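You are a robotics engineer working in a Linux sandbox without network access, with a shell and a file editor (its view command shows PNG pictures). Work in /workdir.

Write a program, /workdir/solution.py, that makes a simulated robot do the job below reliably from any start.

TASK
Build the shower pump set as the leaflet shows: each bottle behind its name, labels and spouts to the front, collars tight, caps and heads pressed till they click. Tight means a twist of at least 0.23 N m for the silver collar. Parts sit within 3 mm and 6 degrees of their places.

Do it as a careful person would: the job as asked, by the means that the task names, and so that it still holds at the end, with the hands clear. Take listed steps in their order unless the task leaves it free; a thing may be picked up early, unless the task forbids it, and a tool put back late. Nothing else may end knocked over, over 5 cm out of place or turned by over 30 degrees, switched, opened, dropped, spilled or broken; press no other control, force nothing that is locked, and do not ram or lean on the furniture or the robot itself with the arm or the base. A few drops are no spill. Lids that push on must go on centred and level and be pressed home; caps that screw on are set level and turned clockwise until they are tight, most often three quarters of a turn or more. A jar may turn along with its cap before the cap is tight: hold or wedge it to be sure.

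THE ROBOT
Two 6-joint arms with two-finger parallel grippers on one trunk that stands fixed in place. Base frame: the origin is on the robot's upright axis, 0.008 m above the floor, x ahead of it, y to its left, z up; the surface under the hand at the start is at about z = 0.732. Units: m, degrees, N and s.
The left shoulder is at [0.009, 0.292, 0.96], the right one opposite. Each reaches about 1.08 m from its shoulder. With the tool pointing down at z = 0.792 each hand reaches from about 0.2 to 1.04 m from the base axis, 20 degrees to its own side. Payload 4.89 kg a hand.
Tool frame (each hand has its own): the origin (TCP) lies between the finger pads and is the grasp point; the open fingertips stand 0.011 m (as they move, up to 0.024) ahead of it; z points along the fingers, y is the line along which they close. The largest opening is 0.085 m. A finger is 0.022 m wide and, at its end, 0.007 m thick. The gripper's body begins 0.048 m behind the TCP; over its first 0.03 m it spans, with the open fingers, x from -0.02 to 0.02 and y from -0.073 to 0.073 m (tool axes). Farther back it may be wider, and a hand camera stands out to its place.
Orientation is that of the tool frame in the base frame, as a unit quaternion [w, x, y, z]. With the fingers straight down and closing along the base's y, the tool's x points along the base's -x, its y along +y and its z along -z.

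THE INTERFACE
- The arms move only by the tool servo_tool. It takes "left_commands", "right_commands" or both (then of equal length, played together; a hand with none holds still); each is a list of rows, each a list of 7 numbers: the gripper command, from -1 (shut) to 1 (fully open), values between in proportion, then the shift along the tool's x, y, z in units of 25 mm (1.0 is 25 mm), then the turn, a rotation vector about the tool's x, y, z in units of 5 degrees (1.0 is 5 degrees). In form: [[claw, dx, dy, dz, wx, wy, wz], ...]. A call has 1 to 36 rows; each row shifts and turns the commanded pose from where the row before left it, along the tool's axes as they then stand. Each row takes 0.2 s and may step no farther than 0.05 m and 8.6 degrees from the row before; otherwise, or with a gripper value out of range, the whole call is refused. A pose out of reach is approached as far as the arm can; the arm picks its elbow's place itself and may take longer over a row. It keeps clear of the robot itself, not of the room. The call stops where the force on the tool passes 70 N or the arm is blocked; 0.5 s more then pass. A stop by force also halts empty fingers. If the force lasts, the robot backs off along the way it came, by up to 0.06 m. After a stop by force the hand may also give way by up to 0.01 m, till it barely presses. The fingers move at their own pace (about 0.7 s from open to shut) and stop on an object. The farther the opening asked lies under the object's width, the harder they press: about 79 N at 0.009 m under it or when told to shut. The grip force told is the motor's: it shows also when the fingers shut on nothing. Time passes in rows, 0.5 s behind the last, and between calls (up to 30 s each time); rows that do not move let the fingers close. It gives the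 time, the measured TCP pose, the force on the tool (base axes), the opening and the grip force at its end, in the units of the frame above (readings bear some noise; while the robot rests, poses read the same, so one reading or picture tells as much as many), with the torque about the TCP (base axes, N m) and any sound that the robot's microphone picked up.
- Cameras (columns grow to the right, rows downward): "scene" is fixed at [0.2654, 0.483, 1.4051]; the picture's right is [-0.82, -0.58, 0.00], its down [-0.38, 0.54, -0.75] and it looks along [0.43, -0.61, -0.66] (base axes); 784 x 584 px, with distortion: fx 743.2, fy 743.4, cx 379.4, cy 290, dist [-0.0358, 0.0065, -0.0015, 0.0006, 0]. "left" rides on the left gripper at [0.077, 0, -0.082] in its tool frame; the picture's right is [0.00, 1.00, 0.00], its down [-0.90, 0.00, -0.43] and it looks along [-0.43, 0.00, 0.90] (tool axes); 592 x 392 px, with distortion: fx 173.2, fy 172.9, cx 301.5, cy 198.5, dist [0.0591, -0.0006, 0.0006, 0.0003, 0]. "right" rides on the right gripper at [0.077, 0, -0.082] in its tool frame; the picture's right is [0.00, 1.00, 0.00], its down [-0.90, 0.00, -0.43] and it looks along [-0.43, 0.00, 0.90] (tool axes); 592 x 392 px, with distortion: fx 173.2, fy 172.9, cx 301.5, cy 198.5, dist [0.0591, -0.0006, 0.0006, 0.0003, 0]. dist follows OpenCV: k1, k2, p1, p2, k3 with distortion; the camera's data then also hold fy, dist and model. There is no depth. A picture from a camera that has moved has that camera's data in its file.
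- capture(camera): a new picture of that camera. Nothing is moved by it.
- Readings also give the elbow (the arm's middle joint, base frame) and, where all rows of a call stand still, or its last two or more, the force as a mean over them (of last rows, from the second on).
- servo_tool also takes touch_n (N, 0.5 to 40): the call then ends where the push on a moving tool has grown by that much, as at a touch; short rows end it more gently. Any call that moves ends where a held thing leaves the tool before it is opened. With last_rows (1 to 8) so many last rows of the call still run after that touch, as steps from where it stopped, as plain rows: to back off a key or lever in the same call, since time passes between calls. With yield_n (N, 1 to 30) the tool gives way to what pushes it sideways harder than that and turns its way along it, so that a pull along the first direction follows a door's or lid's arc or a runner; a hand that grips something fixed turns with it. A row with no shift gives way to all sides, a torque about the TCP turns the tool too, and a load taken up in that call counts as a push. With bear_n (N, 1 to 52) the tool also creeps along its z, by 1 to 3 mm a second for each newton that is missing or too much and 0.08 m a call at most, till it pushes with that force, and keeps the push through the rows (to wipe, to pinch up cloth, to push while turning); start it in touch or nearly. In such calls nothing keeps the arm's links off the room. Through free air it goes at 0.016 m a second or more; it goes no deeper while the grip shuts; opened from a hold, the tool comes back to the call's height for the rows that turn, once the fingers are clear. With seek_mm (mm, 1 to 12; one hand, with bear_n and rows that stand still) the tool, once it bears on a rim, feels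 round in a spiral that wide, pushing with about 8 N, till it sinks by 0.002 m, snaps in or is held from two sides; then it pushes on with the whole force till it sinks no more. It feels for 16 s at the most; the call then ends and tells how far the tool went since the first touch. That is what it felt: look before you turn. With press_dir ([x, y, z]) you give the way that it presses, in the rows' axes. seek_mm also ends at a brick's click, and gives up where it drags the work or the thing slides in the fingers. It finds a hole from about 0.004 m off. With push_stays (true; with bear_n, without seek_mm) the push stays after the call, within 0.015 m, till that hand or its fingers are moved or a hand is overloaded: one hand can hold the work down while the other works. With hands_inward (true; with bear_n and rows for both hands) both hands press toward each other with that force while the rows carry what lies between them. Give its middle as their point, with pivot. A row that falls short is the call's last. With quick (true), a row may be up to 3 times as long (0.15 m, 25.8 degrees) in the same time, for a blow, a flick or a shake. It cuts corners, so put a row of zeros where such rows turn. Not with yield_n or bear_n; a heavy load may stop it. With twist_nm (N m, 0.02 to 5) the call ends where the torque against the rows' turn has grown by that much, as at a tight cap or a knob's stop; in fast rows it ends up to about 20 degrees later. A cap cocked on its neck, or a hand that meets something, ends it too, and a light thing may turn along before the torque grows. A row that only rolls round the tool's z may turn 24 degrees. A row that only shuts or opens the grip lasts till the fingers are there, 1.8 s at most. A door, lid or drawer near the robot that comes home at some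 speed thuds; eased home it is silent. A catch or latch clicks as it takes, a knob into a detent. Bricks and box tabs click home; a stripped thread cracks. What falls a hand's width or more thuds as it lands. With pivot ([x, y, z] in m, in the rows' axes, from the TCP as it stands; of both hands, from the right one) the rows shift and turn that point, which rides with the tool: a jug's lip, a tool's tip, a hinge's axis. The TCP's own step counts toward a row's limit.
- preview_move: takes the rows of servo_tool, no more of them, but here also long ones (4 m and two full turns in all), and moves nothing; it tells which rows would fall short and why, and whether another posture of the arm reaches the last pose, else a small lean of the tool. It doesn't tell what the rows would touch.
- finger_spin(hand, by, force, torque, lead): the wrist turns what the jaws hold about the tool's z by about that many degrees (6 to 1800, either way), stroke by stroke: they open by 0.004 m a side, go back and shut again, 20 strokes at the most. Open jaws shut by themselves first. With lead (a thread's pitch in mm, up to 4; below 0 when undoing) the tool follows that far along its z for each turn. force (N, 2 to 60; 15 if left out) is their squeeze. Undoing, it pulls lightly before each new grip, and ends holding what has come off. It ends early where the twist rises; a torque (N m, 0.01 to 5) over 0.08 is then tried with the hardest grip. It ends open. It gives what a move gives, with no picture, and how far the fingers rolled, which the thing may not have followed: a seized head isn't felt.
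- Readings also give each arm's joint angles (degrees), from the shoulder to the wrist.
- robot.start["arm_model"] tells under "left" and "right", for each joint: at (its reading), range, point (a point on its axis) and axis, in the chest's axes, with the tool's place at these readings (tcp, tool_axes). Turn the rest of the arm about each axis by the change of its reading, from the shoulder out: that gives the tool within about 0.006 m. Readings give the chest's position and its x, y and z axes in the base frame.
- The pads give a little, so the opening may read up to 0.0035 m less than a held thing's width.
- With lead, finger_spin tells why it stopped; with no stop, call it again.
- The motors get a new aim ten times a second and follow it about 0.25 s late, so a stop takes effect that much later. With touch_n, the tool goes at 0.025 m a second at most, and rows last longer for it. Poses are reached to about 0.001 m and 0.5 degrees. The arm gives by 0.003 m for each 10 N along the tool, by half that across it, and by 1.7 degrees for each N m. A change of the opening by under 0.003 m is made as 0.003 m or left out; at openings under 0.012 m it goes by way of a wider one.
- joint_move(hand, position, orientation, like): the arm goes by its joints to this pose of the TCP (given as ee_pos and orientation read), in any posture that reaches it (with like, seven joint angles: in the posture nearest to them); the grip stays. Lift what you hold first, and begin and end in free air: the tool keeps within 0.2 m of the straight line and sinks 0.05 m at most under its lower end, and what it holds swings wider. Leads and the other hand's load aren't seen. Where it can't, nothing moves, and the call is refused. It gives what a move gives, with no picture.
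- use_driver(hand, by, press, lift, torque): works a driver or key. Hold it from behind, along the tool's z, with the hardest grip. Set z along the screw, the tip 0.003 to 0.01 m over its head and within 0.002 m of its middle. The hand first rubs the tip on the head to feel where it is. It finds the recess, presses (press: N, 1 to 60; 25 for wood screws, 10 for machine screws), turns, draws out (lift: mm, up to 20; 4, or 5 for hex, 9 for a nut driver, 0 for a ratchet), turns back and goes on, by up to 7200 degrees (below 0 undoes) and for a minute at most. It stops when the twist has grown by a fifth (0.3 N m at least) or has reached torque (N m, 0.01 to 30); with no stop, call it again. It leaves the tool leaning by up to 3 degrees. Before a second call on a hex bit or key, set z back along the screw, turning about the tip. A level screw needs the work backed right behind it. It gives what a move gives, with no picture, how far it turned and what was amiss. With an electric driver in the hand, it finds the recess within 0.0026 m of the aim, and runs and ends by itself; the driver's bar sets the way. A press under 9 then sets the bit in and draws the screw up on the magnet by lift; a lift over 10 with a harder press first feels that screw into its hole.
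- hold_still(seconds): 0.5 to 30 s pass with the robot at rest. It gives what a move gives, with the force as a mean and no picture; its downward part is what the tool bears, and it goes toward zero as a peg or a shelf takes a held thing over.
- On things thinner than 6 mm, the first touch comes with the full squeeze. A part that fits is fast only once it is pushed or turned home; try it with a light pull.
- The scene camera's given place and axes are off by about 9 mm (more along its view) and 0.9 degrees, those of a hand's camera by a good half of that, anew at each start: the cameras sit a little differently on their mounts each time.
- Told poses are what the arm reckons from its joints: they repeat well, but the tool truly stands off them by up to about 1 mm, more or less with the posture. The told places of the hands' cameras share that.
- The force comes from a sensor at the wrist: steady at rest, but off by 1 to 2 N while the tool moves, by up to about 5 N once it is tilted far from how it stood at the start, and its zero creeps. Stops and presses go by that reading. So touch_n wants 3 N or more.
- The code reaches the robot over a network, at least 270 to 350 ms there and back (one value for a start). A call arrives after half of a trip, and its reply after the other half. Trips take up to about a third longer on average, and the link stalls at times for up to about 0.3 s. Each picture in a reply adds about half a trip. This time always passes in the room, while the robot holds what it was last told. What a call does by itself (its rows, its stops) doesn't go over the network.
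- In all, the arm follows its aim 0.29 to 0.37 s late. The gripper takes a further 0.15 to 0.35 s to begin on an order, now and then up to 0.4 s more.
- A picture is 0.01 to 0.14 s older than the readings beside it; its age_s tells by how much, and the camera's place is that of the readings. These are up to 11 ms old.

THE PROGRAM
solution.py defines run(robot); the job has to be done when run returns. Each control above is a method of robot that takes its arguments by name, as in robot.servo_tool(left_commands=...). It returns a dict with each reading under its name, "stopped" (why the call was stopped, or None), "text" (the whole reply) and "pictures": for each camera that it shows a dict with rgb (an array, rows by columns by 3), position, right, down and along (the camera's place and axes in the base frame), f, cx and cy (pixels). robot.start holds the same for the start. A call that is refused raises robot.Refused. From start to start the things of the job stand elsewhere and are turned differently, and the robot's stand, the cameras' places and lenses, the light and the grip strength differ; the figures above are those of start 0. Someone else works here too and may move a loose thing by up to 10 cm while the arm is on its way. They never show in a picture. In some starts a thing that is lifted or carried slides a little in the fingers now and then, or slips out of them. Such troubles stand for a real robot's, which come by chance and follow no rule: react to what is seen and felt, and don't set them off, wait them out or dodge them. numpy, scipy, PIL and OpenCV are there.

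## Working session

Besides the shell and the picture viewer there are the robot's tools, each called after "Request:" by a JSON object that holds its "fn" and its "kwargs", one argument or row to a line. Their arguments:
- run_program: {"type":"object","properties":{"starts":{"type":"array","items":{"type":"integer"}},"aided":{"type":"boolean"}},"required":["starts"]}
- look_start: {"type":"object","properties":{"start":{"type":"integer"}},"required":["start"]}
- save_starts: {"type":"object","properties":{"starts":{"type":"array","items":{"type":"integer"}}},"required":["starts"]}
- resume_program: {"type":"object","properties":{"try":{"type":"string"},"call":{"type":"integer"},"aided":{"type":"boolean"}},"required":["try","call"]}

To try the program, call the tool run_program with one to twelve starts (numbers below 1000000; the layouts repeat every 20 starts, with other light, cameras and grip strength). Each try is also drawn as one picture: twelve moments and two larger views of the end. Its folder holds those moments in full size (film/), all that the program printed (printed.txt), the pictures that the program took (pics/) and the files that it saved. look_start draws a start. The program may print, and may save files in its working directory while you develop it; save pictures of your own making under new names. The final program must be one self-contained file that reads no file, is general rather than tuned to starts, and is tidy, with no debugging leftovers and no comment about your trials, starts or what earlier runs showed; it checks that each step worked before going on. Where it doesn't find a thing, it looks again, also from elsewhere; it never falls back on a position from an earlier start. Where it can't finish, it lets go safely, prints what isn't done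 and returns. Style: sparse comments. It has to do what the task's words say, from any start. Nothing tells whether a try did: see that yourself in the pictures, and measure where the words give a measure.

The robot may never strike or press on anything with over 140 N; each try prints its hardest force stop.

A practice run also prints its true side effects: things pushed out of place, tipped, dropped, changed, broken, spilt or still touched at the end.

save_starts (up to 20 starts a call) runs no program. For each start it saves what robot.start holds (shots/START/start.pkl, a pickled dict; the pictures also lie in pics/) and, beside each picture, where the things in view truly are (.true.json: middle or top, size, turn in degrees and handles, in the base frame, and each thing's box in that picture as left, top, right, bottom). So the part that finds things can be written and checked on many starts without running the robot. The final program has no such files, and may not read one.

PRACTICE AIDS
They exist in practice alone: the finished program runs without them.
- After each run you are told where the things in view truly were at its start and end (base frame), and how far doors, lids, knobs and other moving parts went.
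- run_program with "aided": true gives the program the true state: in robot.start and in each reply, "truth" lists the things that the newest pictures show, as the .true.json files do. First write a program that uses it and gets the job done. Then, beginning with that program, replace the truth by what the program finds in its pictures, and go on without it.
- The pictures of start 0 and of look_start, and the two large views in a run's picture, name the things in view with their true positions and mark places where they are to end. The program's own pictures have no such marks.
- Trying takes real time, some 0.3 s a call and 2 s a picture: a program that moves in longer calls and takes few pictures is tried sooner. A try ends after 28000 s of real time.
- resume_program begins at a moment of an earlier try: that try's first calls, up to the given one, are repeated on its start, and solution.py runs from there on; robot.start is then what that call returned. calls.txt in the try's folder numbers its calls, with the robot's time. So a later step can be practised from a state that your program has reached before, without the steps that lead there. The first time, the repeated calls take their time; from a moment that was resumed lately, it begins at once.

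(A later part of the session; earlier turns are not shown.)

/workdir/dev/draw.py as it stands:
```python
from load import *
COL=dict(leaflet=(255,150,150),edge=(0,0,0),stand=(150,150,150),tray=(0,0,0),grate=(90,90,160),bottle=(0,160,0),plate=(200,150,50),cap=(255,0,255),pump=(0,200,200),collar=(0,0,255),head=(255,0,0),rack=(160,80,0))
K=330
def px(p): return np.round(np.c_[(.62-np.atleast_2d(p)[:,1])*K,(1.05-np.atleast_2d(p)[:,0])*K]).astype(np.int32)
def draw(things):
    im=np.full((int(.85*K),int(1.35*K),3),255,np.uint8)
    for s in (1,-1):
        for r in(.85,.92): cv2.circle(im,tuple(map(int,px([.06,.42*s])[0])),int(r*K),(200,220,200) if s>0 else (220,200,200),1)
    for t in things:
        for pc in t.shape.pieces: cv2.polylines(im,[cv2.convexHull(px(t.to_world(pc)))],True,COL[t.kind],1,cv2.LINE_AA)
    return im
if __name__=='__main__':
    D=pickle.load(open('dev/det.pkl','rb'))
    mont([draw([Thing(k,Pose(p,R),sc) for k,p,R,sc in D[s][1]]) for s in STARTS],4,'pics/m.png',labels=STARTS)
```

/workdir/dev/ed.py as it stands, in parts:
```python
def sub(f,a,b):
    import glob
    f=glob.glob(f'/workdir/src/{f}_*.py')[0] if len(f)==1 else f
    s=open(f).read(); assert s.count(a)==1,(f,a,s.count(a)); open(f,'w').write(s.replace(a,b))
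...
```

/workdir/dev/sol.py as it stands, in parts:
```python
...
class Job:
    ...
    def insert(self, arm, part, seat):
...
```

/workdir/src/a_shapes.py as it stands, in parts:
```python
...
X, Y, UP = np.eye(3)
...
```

```bash
cd /workdir && sed -n 1,430p src/e_job.py
```

```text
# The job

# Where parts go, in the leaflet's order and in mm from the stand: their heights when set on and when home,
# how far above the first they meet their seat, and the turns that they may have.
Seat = collections.namedtuple('Seat', 'xs y rest home entry yaws', defaults=(range(0, 360, 30),))
SEATS = {
    'tray': Seat((0,), RECESS_Y, 14, 14, 4, (0, 180)),
    'grate': Seat((0,), RECESS_Y, 18, 18, 12.5, (0, 180)),
    'bottle': Seat(SLOT_X, ROW_Y, 14, 14, 22),
    'plate': Seat((0,), ROW_Y, 114, 114, 24, (0, 180)),
    'cap': Seat(POST_X, ROW_Y, 125.5, 124, 9),
    'pump': Seat(SLOT_X, ROW_Y, 137.5, 137.5, 28),
    'collar': Seat(SLOT_X, ROW_Y, 137, 127.8, 29),
    'head': Seat(SLOT_X, ROW_Y, 173, 166.5, 3, (0,)),
}
LARGE_THINGS = dict(stand=1, plate=1, grate=1, tray=1)
OTHER_THINGS = dict(rack=1, bottle=3, head=3, collar=3, cap=2)
LOOKOUTS = ((0.52, -0.03, 0), (0.52, 0.14, 80), (0.76, 0.14, 80), (0.78, -0.02, 0), (0.76, -0.2, -80), (0.52, -0.2, -80))
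TABLE_AREA = (0.25, 1.1, -0.7, 0.55)
NUDGES = (0, 1, 1, 1, 0, 1.7, 1.7, 1.7, 0, 2.4, 2.4, 2.4)
FAINT, SEEN, SURE, MISS = 0.27, 0.35, 0.47, 0.06
ASKEW = 3.5
TIGHT_NM = 0.36
SNAPS = ('cap', 'head')


def level(pose, z):
    return Pose([*pose.p[:2], z], turn(pose.yaw))


class Job:
    def __init__(self, robot):
        self.robot, self.readings = robot, dict(robot.start, sounds=[])
        self.arms = [Arm(robot, name, self.readings) for name in SIDES]
        self.steps = [(kind, slot) for kind, seat in SEATS.items() for slot in range(len(seat.xs))]
        self.things, self.built, self.homes, self.failed = [], [], {}, []
        self.table = self.scale = self.edge = self.stand = self.first_sight = self.chosen = None
        self.thread, self.has_room = 1000, False

    # Finding things

    def tour(self, back=0.0):
        """Pictures of the whole table from both hands."""
        views = []
        for arm in self.arms:
            arm.opening = WIDE
            if self.edge:
                self.park(arm)
        for x, y, yaw in LOOKOUTS:
            rows = [arm.rows(arm.leg(arm.pose, upright([x - back, y + 0.22 * arm.side, 1.02], yaw))) for arm in self.arms]
            count = max(map(len, rows))
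            left, right = (own + [arm.row()] * (count - len(own)) for arm, own in zip(self.arms, rows))
            for k in range(0, count, 36):
                self.readings.update(self.robot.servo_tool(left_commands=left[k:k + 36], right_commands=right[k:k + 36]))
                if self.readings['stopped']:
                    raise Trouble(self.readings['stopped'])
            views += [arm.look() for arm in self.arms]
        return views

    def survey(self, back):
        views = self.tour(back)
        by_hand = [[view for view in views if view.mount is arm.mount] for arm in self.arms]
        for own in by_hand:
            own[0].mount[:] = 0
            fit_mount(own, spread(3, 3, 3, 0.4, 0.4, 0.4))
        overhead = Overhead(views, TABLE_AREA)
        self.table = max(np.arange(0.72, 0.78, 0.004), key=lambda z: (abs(overhead.edges(z)) ** 4).sum()) - 0.009
        self.scale = max(np.arange(0.88, 1.13, 0.02), key=lambda scale: sum(
            overhead.search(Thing(kind, Pose(self.table * UP), scale), 1)[0][0] for kind in ('plate', 'tray')))
        leaflet = Thing('leaflet', *straight_edge(views, (0.78, 1.12, -0.65, 0.55), self.table, np.arange(1, 1.21, 0.05)))
        for wanted in (LARGE_THINGS, LARGE_THINGS | OTHER_THINGS):
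            self.things = [leaflet]
            for kind, count in wanted.items():
                self.discover(kind, count, overhead)
            self.table, self.stand = calibrate(self.things[1:], views, self.table), self.things[1]
            self.scale, self.built = self.stand.scale, [self.stand]
            overhead.levels.clear()
        for own in by_hand:
            fit_mount(own, spread(1, 1, 1))
        for hole in self.rack_holes():
            pump = Thing('pump', hole, self.scale)
            pump.pose = fit([pump], views, self.things, spread(2, 2))[1]
            self.things.append(pump)
        self.edge = straight_edge(views, (0.2, 0.55, -0.55, 0.55), self.table, [1.6])[0]
        for thing in self.things:
            thing.colour = colour_of(thing, views, self.things)
        for view in views:
            note_patches(self.things, view)
        self.first_sight = views, [copy.copy(thing) for thing in self.things]

    def discover(self, kind, count, overhead):
        for shown, pose in sightings([Thing(kind, Pose(self.table * UP), self.scale)], overhead, self.things, 2 * count + 4):
            thing = Thing(kind, pose, self.scale)
            if shown > SEEN and not any(thing.overlaps(other) for other in self.things):
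                self.things.append(thing)
                if len(self.loose(kind)) == count:
                    return
        raise Trouble(f'a {kind} was not found')

    def rack_holes(self):
        return [self.loose('rack')[0].pose @ Pose(np.array([x, 0, RACK_TOP]) * MM * self.scale) for x in RACK_X]

    def loose(self, kind):
        return [thing for thing in self.things if thing.kind == kind and thing not in self.built]

    def group(self, thing):
        """A thing and what rides on it."""
        if thing is not self.stand:
            return [thing]
        loose = self.besides(self.built + [held for arm in self.arms for held in arm.load[:1]])
        return self.built + [part for part in loose if self.on_stand(part, part.pose) and propped(part, self.table) and not part.lost]

    def besides(self, group):
        return [thing for thing in self.things if thing not in group]

    def track(self, thing, views):
        """Brings a thing's pose up to date, searching round it if need be; returns whether it was seen."""
        group = self.group(thing)
        shown, pose = fit(group, views, self.things, spread(2, 2, yaw=2 * thing.shows_turn), Pose(thing.pose.p))
        if shown < 0.6:
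            low, high = thing.corners.min(0) - 0.16, thing.corners.max(0) + 0.16
            overhead = Overhead(views, (low[0], high[0], low[1], high[1]))
            nearby = fit(group, views, self.things, spread(8, 8, yaw=5 * thing.shows_turn), Pose(thing.pose.p))
            elsewhere, new = ranked([nearby] + sightings(group, overhead, self.besides(group), 4)[:1])[0]
            if elsewhere > max(shown + (0.07 if thing is self.stand else 0.15), SEEN + 0.07):
                shown, pose = elsewhere, new
                forget_label(thing)
        if shown > FAINT:
            place(group, pose)
        return shown > FAINT

    def look(self, arm):
        """A picture from the hand; things that are plainly no longer in their places are sought in it."""
        view = arm.look()
        for thing in self.besides(self.built + arm.load):
            near = np.linalg.norm(thing.pose.p - view.camera.p) < 0.38
            if near and thing.kind != 'leaflet' and not thing.lost and not propped(thing, self.table):
                found = match(thing, view, self.things)
                if len(found.points) > 0.7 * len(thing.edges(view.camera.p)[0]) and found.hits.sum() < 0.12 * found.weight.sum():
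                    self.track(thing, [view])
        note_patches(self.things, view)
        return view

    def look_round(self, spot, height):
        """Three pictures of a spot from different sides, chosen so that little of its surroundings is hidden."""
        arm = min(self.arms, key=lambda arm: np.linalg.norm(arm.base - spot) - len(arm.load))
        if not arm.load:
            arm.opening = 0.06
        others = [thing for thing in self.besides(arm.load) if not thing.lost]
        clutter, ring = Clutter(self.besides(arm.load), self.table), circle(height / 4, max(spot[2], self.table + 0.045), *spot[:2])
        points, lookouts = np.vstack([*hand_points(arm.opening), arm.pose.to_local(cloud(arm.load))]), []
        for yaw in range(-160, 161, 40):
            for back in np.arange(0, 0.4, 0.03):
                tool = upright([*(spot + back * unit(arm.base - spot))[:2], self.table + height], yaw)
                tool = tool.raised(clutter.rise(tool.to_world(points)))
                if arm.strain(tool, 0.02) < np.inf:
                    lookouts.append((yaw, ~np.any([thing.hides(ring, tool.to_world(EYE), 0) for thing in others], axis=0), tool))
                    break

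        def merit(three):
            yaws, shown, _ = zip(*three)
            return np.sqrt(np.sum(shown, axis=0)).mean() + (np.minimum(np.diff(yaws), 80).sum() - np.abs(yaws).mean()) / 500

        views = []
        for *_, tool in max(itertools.combinations(lookouts, 3), key=merit, default=lookouts):
            self.travel(arm, tool)
            views.append(self.look(arm))
        return views

    def scenery(self, thing, pose):
        """How much of a find beside the stand the first pictures showed already, where nothing stood then."""
        if self.on_stand(thing, pose):
            return 0
        return max(fit([Thing(thing.kind, pose, self.scale)], *self.first_sight, spread(1, 1, 1))[0] - 0.15, 0)

    def perches(self, thing):
        """The holes and the seat that a part may have dropped into, straight or askew."""
        taken = [other.pose.p for other in self.besides([thing]) if other.kind == thing.kind]
        seats = [self.stand.pose @ self.seat(kind, slot) for kind, slot in self.steps[:1] if kind == thing.kind]
        turns = [Pose(R=turn(yaw)) for yaw in range(0, 360, 12)]
        ways = turns + [spin @ HUNG_ON_STEM for spin in turns] if thing.kind == 'head' else [Pose()]
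        pairs = list(itertools.product(seats, ways))
        if thing.kind == 'pump':
            pairs += itertools.product(self.rack_holes(), ways + [spin @ HUNG_IN_RACK for spin in turns])
        return [seat @ way for seat, way in pairs if all(np.linalg.norm(seat.p - p) > 0.01 for p in taken)]

    def finds(self, thing, views, centre=None, reach=None):
        """Likely poses of a lost thing round a spot, or else all over the table, best first."""
        group, area, perches, ledges = self.group(thing), TABLE_AREA, self.perches(thing), [0]
        if reach:
            area = (centre[0] - reach, centre[0] + reach, centre[1] - reach, centre[1] + reach)
            perches = [pose for pose in perches if np.linalg.norm((pose.p - centre)[:2]) < reach]
            ledges = [0] if thing is self.stand else LEDGES
        found = views and landings(group, views, self.besides(group), self.table + np.multiply(ledges, MM * self.scale), area, perches)
        return ranked((shown - self.scenery(thing, pose) - MISS * sum(np.linalg.norm(pose.p - p) < 0.015 for p in thing.misses), pose)
                      for shown, pose in found)

    def locate(self, thing):
        """Seeks a lost thing round where it last was, then all over the table, and checks each find from close by."""
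        group, spot, thing.lost = self.group(thing), thing.middle, True
        size, checked = np.ptp(thing.shape.corners, axis=0).max(), []
        best = FAINT - MISS * len(thing.misses), None
        guess = thing.resting(spot, turn(thing.pose.yaw), self.table)
        for reach in (0.25, None):
            place(group, guess)
            views = self.look_round(thing.middle, 0.24) if reach else self.tour()
            if thing is not self.stand:
                self.track(self.stand, views)
            for shown, pose in self.finds(thing, views, spot, reach):
                place(group, pose)
                if shown > FAINT and best[0] < SURE and all(np.linalg.norm(thing.middle - middle) > 0.02 for middle in checked):
                    checked.append(thing.middle)
                    close = views[:3] * bool(reach) + self.look_round(thing.middle, min(0.1 + size, 0.18))
                    best = ranked([best] + self.finds(thing, close, thing.middle, 0.03 + size))[0]
                    log(f'  LOCATE {thing.kind} {shown:.2f} at {(pose.p*1e3).round()} best {best[0]:.2f}', best[1] and f'tilt {best[1].tilt:.0f} at {(best[1].p*1e3).round()}', f'views {[v.n for v in close]}')
            if best[0] >= SURE:
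                break
        place(group, best[1] or guess)
        if not best[1]:
            raise Trouble(f'the {thing.kind} was not found')
        thing.lost, thing.fallen, thing.grip = False, thing.pose.tilt > 60 and thing.kind in FALLEN_GRIPS, 0
        forget_label(thing)

    def find(self, arm, thing):
        """Brings a thing's pose up to date; returns the hand's last picture."""
        view = self.look(arm)
        if self.track(thing, [view]):
            return view
        self.locate(thing)
        return self.look(arm)

    # Handling things

    def park(self, arm):
        rest = upright(REST * (1, arm.side, 1), 0)
        if np.linalg.norm(arm.pose.p - rest.p) > 0.05:
            arm.servo(arm.rows(route(arm, rest, Clutter(self.besides(arm.load), self.table), rest.p[2], 1)))

    def travel(self, arm, end):
        for other in self.arms:
            if other is not arm:
                self.park(other)
        cruise, pace = self.table + 0.17, 1
        if arm.load:
            cruise = min(arm.pose.p[2] - arm.load[0].corners[:, 2].min() + self.table + 0.035, end.p[2] + 0.015)
            pace = 0.5 if self.stand in arm.load else 0.7
        if np.linalg.norm((end.p - arm.pose.p)[:2]) < 0.02:
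            cruise = end.p[2]
        arm.servo(arm.rows(route(arm, end, Clutter(self.besides(arm.load), self.table), cruise, pace)))

    def efforts(self, things):
        """A function for what it costs an arm to hold one of these things, by a grasp, at a pose."""
        everything = Clutter(self.things, self.table)
        around = {thing: Clutter(self.besides(self.group(thing)), self.table) for thing in things}
        fingers, body = hand_points(gape(things[0]))
        outline = things[0].pose.to_local(cloud(self.group(things[0])))

        @functools.cache
        def access(thing, pose, grasp):
            tool = pose @ grasp
            cost = (everything if pose is thing.pose else around[thing]).crowding(tool.to_world(body) - 2 * MM * UP)
            if self.on_stand(thing, pose) and pose.tilt < 30:
                facing = tool.R[:, 1] @ self.stand.pose.R[:, 0]
                cost += 2 * (1 - abs(facing)) + 0.5 * (1 + facing)
            else:
                cost += around[thing].crowding(tool.to_world(fingers))
            return cost, tool, around[thing].rise(np.r_[tool.to_world(np.r_[fingers, body]), pose.to_world(outline)])

        def effort(arm, thing, grasp, pose):
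            if arm.strain(pose @ grasp, 0) == np.inf:
                return np.inf
            cost, tool, rise = access(thing, pose, grasp)
            return cost + arm.strain(tool, rise) + around[thing].crowding(arm.bulk(tool) - 10 * MM * UP)

        return effort

    def plan(self, things, goals, grip=0):
        """The best arm, thing, grasp and goal, given the (cost, pose) goals for each thing and grasp."""
        for thing in things:
            thing.grip = grip
        effort, options = self.efforts(things), []
        for thing, arm in itertools.product(things, self.arms):
            for lean, grasp in fallen_grasps(thing) if thing.fallen else grasps(thing):
                first = lean + effort(arm, thing, grasp, thing.pose)
                for cost, goal in goals(thing, grasp) if first < np.inf else ():
                    options.append((first + cost + np.linalg.norm(goal.p - thing.pose.p), (arm, thing, grasp, goal)))

        def doubt(arm, _, grasp, goal):
            return 3 * sum(arm is other and np.linalg.norm((goal @ grasp).R - (end @ hold).R) < 0.8 for other, _, hold, end in self.failed)

        self.chosen = cheapest(options, lambda option: effort(*option) + doubt(*option))
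        return self.chosen

    def plan_fetch(self, thing, goals):
        """A plan that moves a thing by the first of its grips that has room."""
        return next(filter(None, (self.plan([thing], lambda *_: goals, grip) for grip in range(len(grips(thing))))), None)

    def on_stand(self, thing, pose):
        return thing is not self.stand and (abs(self.stand.to_local(pose.p)[:2]) < (0.125, 0.066)).all()

    def hover(self, arm, thing, pose, grasp):
        """The tool's pose where it and the thing are just clear above a place."""
        group, tool = self.group(thing), pose @ grasp
        points = np.r_[tool.to_world(np.vstack(hand_points(gape(thing)))), pose.to_world(thing.pose.to_local(cloud(group)))]
        return tool.raised(min(Clutter(self.besides(group), self.table).rise(points), arm.posture(tool)[0]))

    def pick(self, arm, thing, grasp):
        """Grips a thing; returns False if it is no longer where the grasp was planned."""
        tool = thing.pose @ grasp
        arm.opening = gape(thing) - 4 * MM * self.on_stand(thing, thing.pose)
        clear = Clutter(self.things, self.table).rise(tool.to_world(np.vstack(hand_points(arm.opening))))
        self.travel(arm, tool.raised(min(max(clear, self.table + 0.17 - tool.p[2]), arm.posture(tool)[0])))
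        self.find(arm, thing)
        tool = thing.pose @ grasp
        if np.linalg.norm((tool.p - arm.pose.p)[:2]) > 0.01 or np.linalg.norm(tool.R - arm.pose.R) > 0.16:
            return False
        arm.go(tool.raised(min(clear, arm.pose.p[2] - tool.p[2])))
        if arm.feel(tool, 5 * MM) and arm.pose.p[2] > tool.p[2] + 4 * MM:
            arm.go(tool.raised(min(clear, arm.posture(tool)[0])))
            thing.lost = True
            thing.misses.append(thing.pose.p)
            raise Trouble(f'the hand met something on its way to the {thing.kind}')
        self.track(thing, [arm.look()])
        if np.linalg.norm((thing.pose @ grasp).p - tool.p) > 0.004:
            return False
        arm.grip(width(thing) - grip_on(thing).squeeze * MM)
        if arm.read('finger_force') < 4:
            arm.grip(arm.opening - 3 * MM)
        widest = width(thing) * (1.08 if thing.fallen or thing.grip else 1) + 2 * MM
        if arm.read('finger_force') < 4 or not width(thing) - 5 * MM < arm.read('finger_gap') < widest:
            arm.grip(gape(thing))
            thing.lost = True
            thing.misses.append(thing.pose.p)
            raise Trouble(f'the {thing.kind} was not gripped')
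        arm.load = self.group(thing)
        if not self.on_stand(thing, thing.pose):
            self.homes[thing] = thing.pose
        twist = wrap(tool_yaw(arm.pose) - tool_yaw(thing.pose @ grasp)) * squared(thing)
        across = arm.pose.R[:, 1]
        place(arm.load, Pose(thing.pose.p + across * (across @ (arm.pose.p - (thing.pose @ grasp).p)), turn(twist) @ thing.pose.R))
        if thing.kind == 'pump' and 15 < thing.pose.tilt < 60:
            self.unhook(arm, thing)
        return True

    def unhook(self, arm, pump):
        """Swings a pump that hangs askew in a hole upright, so that it can be drawn out."""
        pivot, axis, tilt = pump.middle, unit(np.cross(pump.pose.R[:, 2], UP)), pump.pose.tilt
        swings = [Pose(pivot + k * (15 * UP - 7 * np.cross(axis, -UP)) * MM, turn(k * tilt, axis)) for k in np.linspace(0, 1, 16)]
        arm.servo(arm.rows([swing @ arm.pose.shifted(-pivot) for swing in swings]))

    def release(self, arm):
        thing = arm.load[0]
        arm.load = []
        arm.grip(gape(thing) - (4 if thing.kind == 'tray' else 2) * MM)
        self.withdraw(arm)

    def withdraw(self, arm):
        clear = Clutter(self.things, self.table).rise(arm.pose.to_world(np.vstack(hand_points(arm.opening))))
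        arm.go(arm.pose.raised(max(min(clear, arm.posture(arm.pose)[0]), 0)), 0.5)

    def held_at(self, arm, view):
        """The tool's pose in the frame of what it holds, as the picture shows it."""
        pads = Pose(arm.pose.to_world((fingertip(arm.read('finger_gap')) - 8 * MM) * UP), turn(tool_yaw(arm.pose)))
        thing = arm.load[0]
        spin, tip = thing.shows_turn and not squared(thing), thing.fallen or np.ptp(thing.shape.corners[:, 0]) < 0.1
        firm = fit(arm.load, [view], self.things, spread(0.7, 0.3, 0.3, 0.3 * tip, 0.7 * tip, spin), pads)
        sunk = fit(arm.load, [view], self.things, spread(0.5, 0.3, 3, 0.3 * tip, 0.6 * tip, spin), pads)
        swung = fit(arm.load, [view], self.things, spread(4, 0.3, 4, 0.3, 6, 4 * spin), pads)
        best = sunk if sunk[1].p[2] < thing.pose.p[2] - 1.7 * MM and sunk[0] > firm[0] else firm
        place(arm.load, swung[1] if swung[0] > max(best[0] + 0.15, 0.45) else best[1])
        return thing.pose.inverse() @ arm.pose

    def set_down(self, arm, goal):
        thing = arm.load[0]
        self.travel(arm, self.hover(arm, thing, goal, thing.pose.inverse() @ arm.pose))
        tool = goal @ self.held_at(arm, self.look(arm))
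        if thing.kind != 'pump' and any(Thing(thing.kind, goal, self.scale).overlaps(other) for other in self.besides(arm.load)):
            raise Trouble(f'the place for the {thing.kind} is taken')
        arm.go(tool.raised(arm.pose.p[2] - tool.p[2] - 5 * MM))
        if arm.feel(tool.raised(8 * MM), 5 * MM):
            raise Trouble(f'the {thing.kind} met something on its way down')
        arm.feel(tool.raised(-4 * MM), 2 * MM)
        place(arm.load, goal)
        self.release(arm)

    def portable(self, thing):
        if thing is self.stand:
            return len(self.loose('bottle')) == 3
        return thing.kind in GRIPS and thing.kind != 'pump' and thing not in self.built and not thing.fallen

    def relocate(self, thing):
        """Brings a thing to a roomy spot that both arms reach."""
        for _ in range(4):
            spots = free_spots(thing, self.besides(self.group(thing)), self.edge, self.arms)
            if not spots or spots[0][1] is thing.pose:
                return
            choice = self.plan_fetch(thing, [spot for spot in spots if spot[1] is not thing.pose])
            if not choice and thing.kind in ('cap', 'collar', 'head'):
                thing.fallen = True
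                return
            if not choice:
                raise Trouble(f'the {thing.kind} cannot be reached')
            arm, _, grasp, goal = choice
            if self.pick(arm, thing, grasp):
                self.set_down(arm, goal)
                self.find(arm, thing)
                return

    def right(self, thing, seats):
        """Gives a fallen part a quarter turn towards standing, or else lays it where the hand has room for that."""
        thing.grip = 0
        spots = free_spots(thing, self.besides([thing]), self.edge, self.arms)[:20]
        effort, fingers = self.efforts([thing]), hand_points(width(thing))[0]

        def places(R):
            for (cost, spot), yaw in itertools.product(spots, range(0, 360, 45)):
                yield cost, thing.resting(spot.p, turn(yaw) @ R, self.table)

        def turned(_, grasp):
            R = rolled(thing, grasp)
            if R is None or thing.kind == 'pump':
                return seats * (thing.kind == 'pump')
            dip = max(2 * MM - (thing.resting(UP, R, 0) @ grasp).to_world(fingers)[:, 2].min(), 0)
            return [(cost, pose.raised(dip)) for cost, pose in places(R)]

        choice = self.plan([thing], turned)
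        if not choice:
            holds = [(arm, grasp) for arm in self.arms for _, grasp in fallen_grasps(thing)
```

```bash
cd /workdir && sed -n '431,$p' src/e_job.py
```

```text
                     if any(effort(arm, thing, grasp, pose) < np.inf for _, pose in turned(thing, grasp))]
            handy = [(cost + min([effort(arm, thing, grasp, pose) for arm, grasp in holds], default=np.inf), pose)
                     for cost, pose in places(thing.pose.R)]
            choice = self.plan_fetch(thing, handy)
        if not choice:
            self.make_room(thing)
        elif self.pick(*choice[:3]):
            self.set_down(choice[0], choice[3])
            self.locate(thing)

    def make_room(self, thing):
        def distance(other):
            return np.linalg.norm((cloud([other]) - thing.middle)[:, :2], axis=1).min()

        nearest = min(filter(self.portable, self.besides([thing])), key=distance, default=None)
        if not nearest or distance(nearest) > 0.12:
            raise Trouble(f'the {thing.kind} cannot be reached')
        self.relocate(nearest)

    # Fitting parts

    def seat(self, kind, slot, yaw=0):
        seat = SEATS[kind]
        return Pose(np.array([seat.xs[slot], seat.y, seat.rest]) * MM * self.scale, turn(yaw))

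    def sight(self, view, kind, seat):
        """Where a part has to go, going by the stand and by the part that it sits on."""
        place(self.built, level(self.stand.pose, self.table))
        shown, pose = fit(self.built, [view], self.things, spread(2, 2, 1, 0.2, 0.2, 1), self.stand.pose @ seat)
        if shown < FAINT:
            raise Trouble('the stand is not where it was')
        place(self.built, pose)
        goal = pose @ seat
        kinds = dict(pump=['bottle'], collar=['pump'], head=['pump', 'collar']).get(kind, [])
        below = [part for part in self.built if part.kind in kinds and np.linalg.norm((part.pose.p - goal.p)[:2]) < 0.01]
        if below:
            support = fit(below, [view], self.things, spread(0.7, 0.7, 0, 0.2, 0.2, 0.3), goal)[1]
            goal.p = support.to_world(support.to_local(goal.p) * UP)
        return goal

    def insert(self, arm, part, seat):
        entry = SEATS[part.kind].entry * MM * self.scale
        for _ in range(3):
            self.travel(arm, self.hover(arm, part, self.stand.pose @ seat, part.pose.inverse() @ arm.pose))
            view = self.find(arm, self.stand)
            grasp = self.held_at(arm, view)
            if np.linalg.norm(((self.stand.pose @ seat @ grasp).p - arm.pose.p)[:2]) < 0.012:
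                break
        tool = self.sight(view, part.kind, seat) @ grasp
        ready, touches = entry + 11 * MM, []
        arm.go(tool.raised(max(arm.pose.p[2] - tool.p[2] - 8 * MM, ready)))
        if arm.pose.p[2] > tool.p[2] + ready + 4 * MM and arm.feel(tool.raised(ready), 5 * MM):
            raise Trouble(f'the {part.kind} met something above its seat')
        for attempt, nudge in enumerate(NUDGES):
            slack = dict(head=8 * MM, tray=(1.4 + 0.25 * attempt) * MM).get(part.kind, min(entry / 2, 8 * MM))
            view = self.look(arm)
            grasp = self.held_at(arm, view)
            goal = self.sight(view, part.kind, seat).shifted(turn(137 * attempt)[0] * nudge * MM)
            tool = goal.raised(self.table + seat.p[2] - goal.p[2]) @ grasp
            if arm.span(arm.pose, Pose([*tool.p[:2], arm.pose.p[2]], tool.R)) > 0.1:
                arm.go(tool.raised(ready))
            arm.align(tool, grasp.inverse().p)
            arm.feel(arm.pose.raised(tool.p[2] - arm.pose.p[2] - 4 * MM))
            if 2 * MM < arm.pose.p[2] - tool.p[2] < entry - 3 * MM:
                arm.feel(arm.pose.raised(tool.p[2] - arm.pose.p[2] - 6 * MM), force=12)
            touches.append(arm.pose.p[2])
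            above, sank = touches[-1] - tool.p[2], max(touches) - touches[-1] > 0.8 * entry
            if above < slack or sank and above < 8 * MM:
                # Fingers that slide down a part can't make it click; it is then pressed from above.
                if part.kind not in SNAPS or self.push(arm, part) or arm.pose.p[2] < tool.p[2] - 5 * MM:
                    return
            arm.go(tool.raised(ready))
        raise Trouble(f'the {part.kind} does not go into its seat')

    def tighten(self, arm, collar):
        """Screws a collar down in strokes, slowly near the end, until the wrist feels the twist."""
        arm.load, turned, sunk, snug, twist = [], 0, 0.0, False, 0.0
        square = upright(collar.to_world(GRIPS['collar'].z * MM * UP), tool_yaw(arm.pose)).raised(fingertip(width(collar)))
        if np.linalg.norm((square.p - arm.pose.p) * (1, 1, 0.5)) > 1.5 * MM or arm.pose.tilt < 178:
            arm.grip(gape(collar))
            arm.go(square)
        idle, top = arm.read('ft_torque')[2], arm.pose.p[2]
        arm.grip(width(collar) - 10 * MM)
        while twist < TIGHT_NM and turned < 2200:
            room, before = arm.posture(arm.pose)[2] + 160, arm.pose.p[2]
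            if room < 20 - 18 * snug:
                arm.servo([arm.row(-4 * MM * UP)])
                arm.grip(gape(collar) - 3 * MM)
                arm.servo([arm.row((before - top + sunk) * UP)] + [arm.row(degrees=(room - 320) / 16 * UP)] * 16)
                arm.grip(width(collar) - 10 * MM)
                continue
            if snug:
                arm.servo([arm.row(degrees=0.7 * UP)] * 2, bear_n=10)
            else:
                free = self.thread - 150 - turned
                step, span = (10, min(room - 10, free)) if free > 10 else (3, min(room - 10, 108))
                snug = arm.servo([arm.row(degrees=step * UP)] * int(span / step), bear_n=10, twist_nm=0.2)
            turned += room - 160 - arm.posture(arm.pose)[2] + snug * 20
            sunk += before - arm.pose.p[2]
            twist = arm.read('ft_torque')[2] - idle
            snug = snug or twist > 0.15
        arm.servo([arm.row(-4 * MM * UP)])
        log(f'  TIGHT {twist:.2f} turned {turned:.0f} sunk {sunk*1e3:.1f}')
        tight = twist >= TIGHT_NM and sunk > (SEATS['collar'].rest - SEATS['collar'].home - 3.5) * MM * self.scale
        if not tight:
            self.readings.update(self.robot.finger_spin(hand=arm.name, by=-min(turned + 90, 1500), force=40, lead=-3, torque=1))
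        arm.grip(gape(collar) - 3 * MM)
        self.withdraw(arm)
        if not tight:
            raise Trouble('the collar did not screw down')
        self.thread = turned

    @property
    def clicked(self):
        return 'snap' in str(self.readings['sounds'])

    def push(self, arm, part):
        """Bears down harder and harder until the part clicks or the hand has gone too far; returns whether it clicked."""
        seat, down = SEATS[part.kind], -UP @ arm.pose.R
        idle, top, force = arm.read('contact_force')[2], arm.pose.p[2], 0
        for _ in range(10):
            sunk = (top - arm.pose.p[2]) / MM
            on_rim = part.kind == 'head' and arm.load and force > 17 and sunk < 1
            if self.clicked or on_rim or force > 56 or sunk > seat.rest - seat.home + 4:
                break
            arm.servo([arm.row(down * GIVE * min(59 - force, 14) / 3)] * 3)
            force = arm.read('contact_force')[2] - idle
        arm.servo([arm.row(-down * GIVE * force / 2)] * 2)
        log(f'  PUSH {part.kind} {force:.0f} {self.clicked}')
        return self.clicked

    def press(self, arm, part):
        top = [*part.pose.p[:2], part.corners[:, 2].max() + fingertip(0)]
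        options = [(5 * (other is not arm) + abs(yaw) / 90, (other, upright(top, tool_yaw(arm.pose) + yaw)))
                   for other in self.arms for yaw in (0, 90, -90)]
        arm, tool = cheapest(options, lambda option: option[0].strain(option[1], 0.03)) or options[0][1]
        arm.grip(0)
        self.travel(arm, tool.raised(HEADWAY))
        arm.align(tool, fingertip(0) * UP)
        arm.feel(arm.pose.raised(tool.p[2] - arm.pose.p[2] - 8 * MM))
        self.push(arm, part)
        arm.go(arm.pose.raised(0.03))
        if not self.clicked:
            raise Trouble(f'the {part.kind} did not click')
        return arm

    def inspect(self, arm, part, seat):
        """Checks that a part sits in its seat; returns how far it is turned there."""
        view, swivels = self.look(arm), part.kind == 'head'
        goal, slack = self.sight(view, part.kind, seat), spread(1.5, 1.5, 0.5, 0.3, 0.3, 2 * part.shows_turn)
        guesses = [level(part.pose, goal.p[2])] + [goal @ Pose(R=turn(yaw)) for yaw in range(-40, 41, 4)] * swivels
        shown, part.pose = ranked(fit([Thing(part.kind, guess, self.scale)], [view], self.besides([part]), slack) for guess in guesses)[0]
        off = goal.inverse() @ part.pose
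        astray = np.linalg.norm(off.p) > dict(tray=2, head=6).get(part.kind, 3) * MM
        gone, askew = shown < SEEN - 0.12, part.shows_turn and not swivels and abs(off.yaw) > ASKEW + 1
        if (gone or astray or askew) and not self.clicked:
            part.lost = gone or swivels
            raise Trouble(f'the {part.kind} does not sit right')
        part.pose = goal @ (Pose(R=turn(off.yaw)) if part.kind in SNAPS else level(off, 0))
        return off.yaw

    def straighten(self, head):
        """Turns a head that has clicked until its spout points to the front."""
        goal = Pose(head.pose.p, self.stand.pose.R)
        if abs(wrap(head.pose.yaw - goal.yaw)) < ASKEW:
            return
        choice = self.plan([head], lambda *_: [(0, goal)])
        if choice and self.pick(*choice[:3]):
            arm, tool = choice[0], Pose(head.pose.p, goal.R) @ head.pose.inverse() @ choice[0].pose
            try:
                arm.servo(arm.rows(arm.leg(arm.pose, tool, 0.2)), twist_nm=0.3)
            finally:
                self.release(arm)
            if abs(self.inspect(arm, head, self.stand.pose.inverse() @ goal)) < ASKEW:
                return
        raise Trouble('a spout does not point to the front')

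    def read_label(self, bottle):
        """The turn that brings the label to the front; sides not yet seen are looked at while it may be on them."""
        for yaw in QUARTERS:
            if not bottle.patches[yaw] and not bottle.patches[label_turn(bottle)]:
                self.look_round(bottle.to_world(-0.14 * Y @ turn(yaw)), 0.2)
        return label_turn(bottle)

    def parts_for(self, kind, slot):
        if kind != 'bottle':
            return [part for part in self.loose(kind) if self.on_stand(part, part.pose)] or self.loose(kind)
        bottles = sorted((thing for thing in self.things if thing.kind == kind), key=lambda bottle: -warmth(bottle.colour))
        names = [self.stand.patches[name] for name in range(3)]
        ranks = [np.median(name) for name in names] if all(names) else [1, 0, -1]
        return [bottles[sum(other > ranks[slot] for other in ranks)]]

    def prepare(self, kind, slot):
        """Moves and rights things until an arm can bring a part to this seat; returns that plan."""
        if self.portable(self.stand) and (kind == 'bottle' and not self.has_room or propped(self.stand, self.table)):
            self.relocate(self.stand)
            self.has_room = True
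        for attempt in range(6):
            parts = self.parts_for(kind, slot)
            ready = [part for part in parts if not part.fallen] or parts * (kind == 'pump')
            yaws = [self.read_label(ready[0])] if ready and kind == 'bottle' else SEATS[kind].yaws
            seats = [(0, self.stand.pose @ self.seat(kind, slot, yaw)) for yaw in yaws]
            choice = ready and self.plan(ready, lambda _, grasp: seats if kind != 'collar' or grasp.tilt > 179 else ())
            if choice:
                return choice
            movable = list(filter(self.portable, (self.stand, parts[0])))
            if parts[0].fallen:
                self.right(parts[0], seats)
            elif movable:
                self.relocate(movable[attempt % len(movable)])
        raise Trouble(f'no arm can bring the {kind} to its place')

    def fasten(self, arm, part, seat, home):
        if part.kind != 'collar' or np.linalg.norm((part.pose.p - self.stand.pose.to_world(seat.p)) * (1, 1, 0.5)) > 4 * MM:
            self.insert(arm, part, seat)
        if part.kind == 'collar':
            self.tighten(arm, part)
            part.pose = self.sight(self.look(arm), part.kind, home)
            return
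        self.release(arm)
        part.fallen = False
        self.inspect(arm, part, home if self.clicked else seat)
        if part.kind == 'bottle' and self.read_label(part) != round(seat.yaw) % 360:
            raise Trouble('the label is not at the front')
        if part.kind in SNAPS and not self.clicked:
            self.inspect(self.press(arm, part), part, home)

    def install(self, kind, slot):
        arm, part, grasp, goal = self.prepare(kind, slot)
        seat = self.stand.pose.inverse() @ goal
        home = seat.raised((SEATS[kind].home - SEATS[kind].rest) * MM * self.scale)
        if not self.pick(arm, part, grasp):
            raise Mishap(f'the {kind} has moved')
        self.readings['sounds'].clear()
        try:
            self.fasten(arm, part, seat, home)
        except Trouble:
            if kind not in SNAPS or not self.clicked:
                raise
            # What has clicked is fast, and lifting it for another attempt would lift the stand.
            arm = min(self.arms, key=lambda arm: np.linalg.norm(arm.pose.p - part.pose.p))
            arm.load, part.lost, part.fallen, part.pose = [part], False, False, self.stand.pose @ home
            with contextlib.suppress(Trouble):
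                self.release(arm)
                self.inspect(arm, part, home)
        self.built.append(part)

    def put_back(self, arm):
        """Sets what the hand holds where it came from, or on a free spot if that has failed before."""
        for thing in arm.load[:1]:
            goal = self.homes.pop(thing, None) if self.portable(thing) else self.homes.get(thing)
            if not goal:
                effort, grasp = self.efforts([thing]), thing.pose.inverse() @ arm.pose
                spots = free_spots(thing, self.besides(arm.load), self.edge, self.arms)
                if thing.fallen:
                    spots = [(cost, thing.resting(spot.p, thing.pose.R, self.table)) for cost, spot in spots]
                goal = cheapest(spots, lambda spot: effort(arm, thing, grasp, spot))
            if not goal:
                raise Trouble(f'there is no place for the {thing.kind}')
            self.set_down(arm, goal)

    def let_go(self, arm):
        if arm.load:
            arm.feel(arm.pose.raised(self.table - arm.pose.p[2]))
            self.release(arm)

    def take_stock(self):
        """Parts that were thrown out of the stand as it fell have to be found and fitted anew."""
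        views = self.look_round(self.stand.middle, 0.18)
        while self.built[-1].kind in ('tray', 'grate') and fit(self.built[-1:], views, self.things, spread(0.7, 0.7, 0.3))[0] < SURE:
            self.built[-1].lost = True
            self.steps.insert(0, (self.built.pop().kind, 0))

    def recover(self):
        """Empties the hands and finds what is lost."""
        for arm in self.arms:
            self.put_back(arm)
        if self.built and self.stand.lost:
            self.locate(self.stand)
            self.take_stock()
        for thing in [thing for thing in self.things if thing.lost]:
            self.locate(thing)

    def persist(self, action):
        """Puts things in order and tries again until the action works or the same trouble has come too often."""
        troubles, self.failed = [], []
        while True:
            try:
                self.recover()
                return action(len(troubles))
            except (Trouble, self.robot.Refused) as trouble:
                troubles.append(str(trouble))
                by_chance = isinstance(trouble, Mishap)
                if troubles.count(str(trouble)) == (20 if by_chance else 4):
                    raise
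                if self.chosen and not by_chance:
                    self.failed.append(self.chosen)
                print(f'Trying again: {trouble}.')

    def work(self):
        if not self.built:
            self.persist(lambda attempt: self.survey(0.03 * (attempt % 4)))
        while self.steps:
            self.persist(lambda _: self.install(*self.steps[0]))
            self.steps.pop(0)
        for head in self.built[-3:]:
            self.persist(lambda _: self.straighten(head))


def run(robot):
    job = Job(robot)
    try:
        job.work()
    except (Trouble, robot.Refused) as trouble:
        print(f'Stopped: {trouble}.')
    finally:
        if job.steps:
            print('Not fitted:', ', '.join(f'{kind} {slot + 1}' for kind, slot in job.steps))
        for step, arm in itertools.product((job.put_back, job.let_go, job.park), job.arms):
            with contextlib.suppress(Trouble, robot.Refused):
                step(arm)
```

```bash
cd /workdir && cat build.py dev/debug.py dev/h_one.py dev/lg.sh; cat dev/ed.py; cat dev/dry.py; ls runs | tail -45
```

```text
# python build.py [final | RUN_DIR CALL] [hook.py]
import glob,sys,pickle,base64
s=''.join(open(f).read() for f in sorted(glob.glob('/workdir/src/[a-z]_*.py'))); a=sys.argv[1:]
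if a[:1]!=['final']:
    s+=open('/workdir/dev/debug.py').read()
    if a and a[-1].endswith('.py'): s+=open(a.pop()).read()
    if a: s+=f"STATE = {base64.b64encode(pickle.load(open(f'/workdir/runs/{a[0]}/dbg.pkl','rb'))['states'][int(a[1])])!r}\n"
else: s=''.join(l for l in s.splitlines(True) if not l.lstrip().startswith('log('))
compile(s,'solution.py','exec'); open('/workdir/solution.py','w').write(s)


# ---- practice harness ----
import pickle, sys, time, base64, traceback
LOG = open('log.txt', 'w'); FITS = []; VIEWS = []; STATES = {}; TRUTH = {}; EXTRA = []; STATE = None; HOOK = None
def log(*a): print(*a, file=LOG, flush=True)
def mm(v): return ' '.join(f'{x*1e3:.1f}' for x in v)
def snap(t): return (t.kind, t.pose.p.copy(), t.pose.R.copy(), t.scale)
SERVO = "servo"
class Done(Exception): pass
class Spy:
    def __init__(s, r): s.r, s.start, s.Refused, s.n = r, r.start, r.Refused, 0
    def capture(s, **k):
        s.n += 1; r = s.r.capture(**k); TRUTH[s.n] = r.get('truth'); return r
    def __getattr__(s, name):
        def call(**k):
            r = getattr(s.r, name)(**k); s.n += 1
            h = 'left' if 'left_commands' in k else 'right'; q = r[h + '_orientation']; rows = k.get(h + '_commands', [[0]])
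            R = Rotation.from_quat(np.roll(q, -1)).as_matrix()
            log(f"   #{s.n} t{r['t']:.0f} {h[0]} {next(n for k in (2, 3, 4) if (n := sys._getframe(k).f_code.co_name) != SERVO)} n{len(rows)} g{(rows[-1][0]+1)*42.5:.0f}", *[f'{a}={b}' for a, b in k.items() if 'comm' not in a], '->', mm(r[h + '_ee_pos']),
                f'y{wrap(tool_yaw(Pose(R=R))):.1f}', 'F', *r[h + '_contact_force'], 'T', r[h + '_ft_torque'][2], f"gap {r[h+'_finger_gap']*1e3:.1f}/{r[h+'_finger_force']:.0f}", (r['stopped'] or '')[:70], r.get('heard') or '')
            if 'out of reach' in r['text']: log('TEXT', r['text'][:600].replace('\n', ' '))
            return r
        return call
_look = Arm.look
def look(s):
    v = _look(s); v.n = s.robot.n
    VIEWS.append(dict(n=v.n, hand=s.name, tool=(v.tool.p, v.tool.R), gap=float(v.gap), told=(v.told.p, v.told.R), focal=v.focal, centre=v.centre, dist=v.dist, mount=s.mount, png=cv2.imencode('.png', v.rgb)[1]))
    return v
Arm.look = look
_fit = fit
def fit(group, views, others, slack, frame=None):
    shown, pose = _fit(group, views, others, slack, frame); who = sys._getframe(1).f_code.co_name
    if 0 < len(views) < 3:
        FITS.append(dict(who=who, n=[v.n for v in views], group=[snap(t) for t in group], others=[snap(t) for t in others if t not in group], slack=slack, frame=frame and (frame.p, frame.R), shown=shown, pose=(pose.p, pose.R)))
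        f = frame or group[0].pose; ch = pose @ group[0].pose.inverse(); T = turn(tool_yaw(views[-1].tool))
        if who != 'sightings' or shown > .3: log(f'  fit{len(FITS)-1} @{views[-1].n} {who} {group[0].kind} {shown:.2f} d', mm((ch.to_world(f.p) - f.p) @ T), 'r', mm(Rotation.from_matrix(ch.R).as_rotvec(degrees=True) @ T / 1e3))
    return shown, pose
def traced(name):
    f = getattr(Job, name)
    def g(s, *a):
        if name == 'install':
            STATES[s.robot.n] = pickle.dumps(dict(things=[snap(t) + (dict(t.patches, colour=t.colour),) for t in s.things], built=[s.things.index(t) for t in s.built], steps=s.steps, thread=s.thread, table=s.table, scale=s.scale, edge=(s.edge.p, s.edge.R),
                homes={s.things.index(t): (p.p, p.R) for t, p in s.homes.items()}, mounts=[m.mount for m in s.arms], opening=[m.opening for m in s.arms]))
        log(('\n== ' if name == 'install' else ' ') + name, f'@{s.robot.n}', *[x.name if isinstance(x, Arm) else f'{x.kind} {mm(x.pose.p)} y{x.pose.yaw:.0f} t{x.pose.tilt:.0f}' if isinstance(x, Thing) else f'[{mm(x.p)} y{x.yaw:.0f} t{x.tilt:.0f}]' if isinstance(x, Pose) else x for x in a if not isinstance(x, (View, list))])
        try: r = f(s, *a)
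        except Trouble as e:
            if name in ('install', 'survey'): log('TROUBLE', a, e); print(f'@{s.robot.n}', a, end=' ')
            raise
        if name == 'inspect':
            o = (s.stand.pose @ a[2]).inverse() @ a[1].pose; log('  OFF', a[1].kind, mm(a[2].R @ o.p), f'{o.yaw:.1f}')
        if name == 'survey': log(f'table {s.table:.4f} scale {s.scale:.3f}', *[f'\n  {t.kind} {mm(t.pose.p)} {t.pose.yaw:.0f}' for t in s.things])
        return r
    setattr(Job, name, g)
for _n in 'survey install pick insert release tighten press inspect relocate set_down right locate review straighten read_label'.split():
    if hasattr(Job, _n): traced(_n)
_init = Job.__init__
def init(s, robot):
    _init(s, robot)
    if STATE:
        d = pickle.loads(base64.b64decode(STATE))
        for k, p, R, c, col in d['things']: s.things.append(Thing(k, Pose(p, R), c)); s.things[-1].colour = col.pop('colour'); s.things[-1].patches.update(col)
        s.first_sight = [], []; s.has_room = d['steps'][0] not in (('tray', 0), ('grate', 0), ('bottle', 0)); s.thread = d.get('thread', 1000)
        for t in s.things: t.fallen = t.pose.tilt > 60
        s.built = [s.things[i] for i in d['built']]; s.stand = s.built[0]; s.steps, s.table, s.scale, s.edge = d['steps'], d['table'], d['scale'], Pose(*d['edge'])
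        s.homes = {s.things[i]: Pose(*p) for i, p in d['homes'].items()}
        for a, m, o in zip(s.arms, d['mounts'], d['opening']): a.mount[:] = m; a.opening = o
    if HOOK: HOOK(s)
Job.__init__ = init
_run = run
def run(robot):
    t0 = time.process_time()
    try: _run(Spy(robot))
    except Done: pass
    except Exception: log(traceback.format_exc()); raise
    finally:
        pickle.dump(dict(fits=FITS, views=VIEWS, states=STATES, truth=TRUTH, extra=EXTRA), open('dbg.pkl', 'wb')); log(f'cpu {time.process_time()-t0:.0f}')
def HOOK(job):
    job.steps[1:] = []; job.straighten = lambda *_: None
#!/bin/bash
# lg.sh RUN FROM TO : log lines between two call numbers
awk -v a=$2 -v b=$3 '{ if (match($0,/[#@][0-9]+/)) n=substr($0,RSTART+1,RLENGTH-1)+0; if (n>=a && n<=b && NF) print }' /workdir/runs/$1/log.txt | grep -v "${4:-sightings}" | sed 's/stopped in row \([0-9]*\) ([a-z]* hand): the /STOP\1 /; s/force on the tool changed.*/touch/; s/touch_n=5 //; s/^ *//' | cut -c1-150
def sub(f,a,b):
    import glob
    f=glob.glob(f'/workdir/src/{f}_*.py')[0] if len(f)==1 else f
    s=open(f).read(); assert s.count(a)==1,(f,a,s.count(a)); open(f,'w').write(s.replace(a,b))
def method(f,name,new,indent='    '):
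    import glob,re
    f=glob.glob(f'/workdir/src/{f}_*.py')[0]; s=open(f).read()
    m=re.search(rf'^{indent}def {name}\(.*\n(?:(?:{indent}    .*)?\n)*?(?=\n*(?:{indent}\S|\S|\Z))',s,re.M); assert m,name
    open(f,'w').write(s[:m.start()]+new.lstrip('\n')+s[m.end():])
from load import *
from draw import draw
import traceback
D=pickle.load(open('dev/det.pkl','rb'))
START=pickle.load(open('shots/0/start.pkl','rb')); START.pop('pictures')
try: EDGES=pickle.load(open('dev/edges.pkl','rb'))
except Exception:
    EDGES={}
    for s in STARTS:
        V,M=views(pics(s)[:12],D[s][0]); z=D[s][2]
        a=straight_edge(V,(0.78,1.12,-0.65,0.55),z,np.arange(1,1.21,.05)); b=straight_edge(V,(0.2,0.55,-0.55,0.55),z,[1.6])
        EDGES[s]=[(c[0].p,c[0].R,c[1]) for c in(a,b)]
    pickle.dump(EDGES,open('dev/edges.pkl','wb'))
class Fake:
    class Refused(Exception): pass
    def __init__(s): s.start=dict(START); s.r=dict(START); s.t=0; s.calls=0; s.turned=0; s.roll={}; s.notes=[]
    def servo_tool(s,left_commands=None,right_commands=None,**kw):
        s.calls+=1; s.r.update(stopped=None,text='',heard='snap' if kw.get('bear_n',0)>30 else None)
        for arm,rows in zip(s.job.arms,(left_commands,right_commands)):
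            if not rows: continue
            assert len(rows)<=36; P=arm.pose; h=arm.name
            for r in rows:
                r=np.array(r); a=np.linalg.norm(r[4:])*5
                assert np.linalg.norm(r[1:4])<=2 and (a<=8.6 or a<=24 and not r[1:6].any()),r
                P=P.nudged(np.r_[r[1:4]*.025,np.radians(r[4:]*5)]); hr,_,roll=arm.posture(P)
                assert P.p[2]>s.job.table+.005,'below the table'
                if hr<-.035 or abs(roll)>173: s.notes.append(f'!{h} hr {hr:.3f} roll {roll:.0f}')
                if 'twist_nm' in kw:
                    s.turned+=a; P=P.raised(-a/360*.003)
                    if s.turned>1175: s.r['stopped']='torque'; s.turned=0; break
            if 'bear_n' in kw and 'twist_nm' in kw: P=P.raised(-.003)
            s.r[h+'_ft_torque']=[0,0,.4*(kw.get('bear_n')==10 and 'twist_nm' not in kw)]
            s.r[h+'_ee_pos']=P.p; s.r[h+'_orientation']=np.roll(Rotation.from_matrix(P.R).as_quat(),1)
            g=(r[0]+1)/2*.085; w=s.width; s.r[h+'_finger_gap']=max(g,w) if w else g; s.r[h+'_finger_force']=20*(g<w)
        s.t+=len(rows or left_commands)*.2+.9; return dict(s.r)
class J(Job):
    def look(s,arm): return None
    def push(s,*a): s.readings['sounds'].append('snap'); return True
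    def read_label(s,b): return 0
    def track(s,*a): return True
    def inspect(s,arm,part,seat): part.pose=s.stand.pose@seat
    def pick(s,arm,thing,grasp):
        s.robot.width=width(thing); tool=thing.pose@grasp; f,b=hand_points(gape(thing))
        c=Clutter(s.things,s.table).crowding(tool.to_world(b)-.002*UP)+Clutter(s.besides(s.group(thing)),s.table).crowding(tool.to_world(f))
        s.robot.notes.append(f'{thing.kind[:3]}{arm.name[0].upper()}{"*"*thing.fallen}{round(180-tool.tilt) or ""}'+(f'({c:.0f})' if c>3 else '')); return super().pick(arm,thing,grasp)
sol.fit=lambda g,*a:(1,g[0].pose); sol.Arm.look=lambda s:None
def one(s):
    t0=time.time(); R=Fake(); R.width=0; j=R.job=J(R); j.table=D[s][2]; (lp,lR,ls),(ep,eR,_)=EDGES[s]
    j.things=[Thing('leaflet',Pose(lp,lR),ls)]+[Thing(k,Pose(p,Q),c) for k,p,Q,c in D[s][1]]; j.edge=Pose(ep,eR)
    if s==28: j.things[-1].pose.p[:2]=.67,.33
    j.stand=j.things[1]; j.built=[j.stand]; j.scale=j.stand.scale; rack,=j.loose('rack')
    j.things+=[Thing('pump',Pose(rack.to_world(np.array([x,0,RACK_TOP])*MM),rack.pose.R),j.scale) for x in RACK_X]
    for k,b in enumerate(j.loose('bottle')): b.colour=np.array([k,0,0])
    a=draw(j.things)
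    try: j.work()
    except Exception: traceback.print_exc()
    print(s,' '.join(R.notes),f'| sim {R.t:.0f}s calls {R.calls} cpu {time.time()-t0:.0f}',flush=True)
    return np.minimum(a//4+191,draw(j.things+[Thing('edge',j.edge,3)]))
if __name__=='__main__':
    import multiprocessing as mp; cv2.setNumThreads(1); S=[int(a) for a in sys.argv[1:]] or STARTS
    mont(mp.Pool(2).map(one,S,1),4,'pics/m.png',.8,labels=S)
027_start131
027_start132
027_start133
027_start134
027_start135
028_start136
028_start137
028_start138
028_start139
028_start140
028_start141
028_start142
028_start143
028_start144
028_start145
028_start146
028_start147
029_start137
030_start137
031_start137
032_start146
033_start120
033_start121
033_start122
033_start123
033_start128
033_start129
033_start130
033_start131
033_start132
033_start133
033_start134
033_start135
034_start124
034_start125
034_start126
034_start127
034_start128
034_start133
034_start134
034_start135
034_start136
034_start137
034_start138
034_start139
```

```bash
cd /workdir && python - <<'E'
import sys; sys.path.insert(0,'dev')
from ed import *
sub('e', "(15 * UP - 7 * np.cross(axis, -UP))", "(15 * UP + 7 * np.cross(axis, UP))")
E
python build.py && (time OMP_NUM_THREADS=1 python dev/dry.py 20 23 2>&1 | tail -30)
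```

```text
20 traL graL staL botL botL botL plaL capL capR pumR pumR pumR colL colL colL heaR heaR heaR | sim 758s calls 258 cpu 25
23 traL graL staL botL botL botL plaL capR capL pumR10 pumR20 pumR20 colL colL colL heaL heaL heaL | sim 922s calls 282 cpu 30
real	0m30.946s
user	0m41.863s
sys	0m4.962s
```

```bash
cd /workdir && cp -r src /tmp/src_035 && grep "== install" runs/034_start126/log.txt | tail -8; python build.py 034_start126 587 dev/h_one.py && echo ok
```

```text
== install @433 collar 2
== install @478 head 0
== install @512 head 0
== install @551 head 1
== install @587 head 2
== install @587 head 2
== install @587 head 2
== install @587 head 2
ok
```

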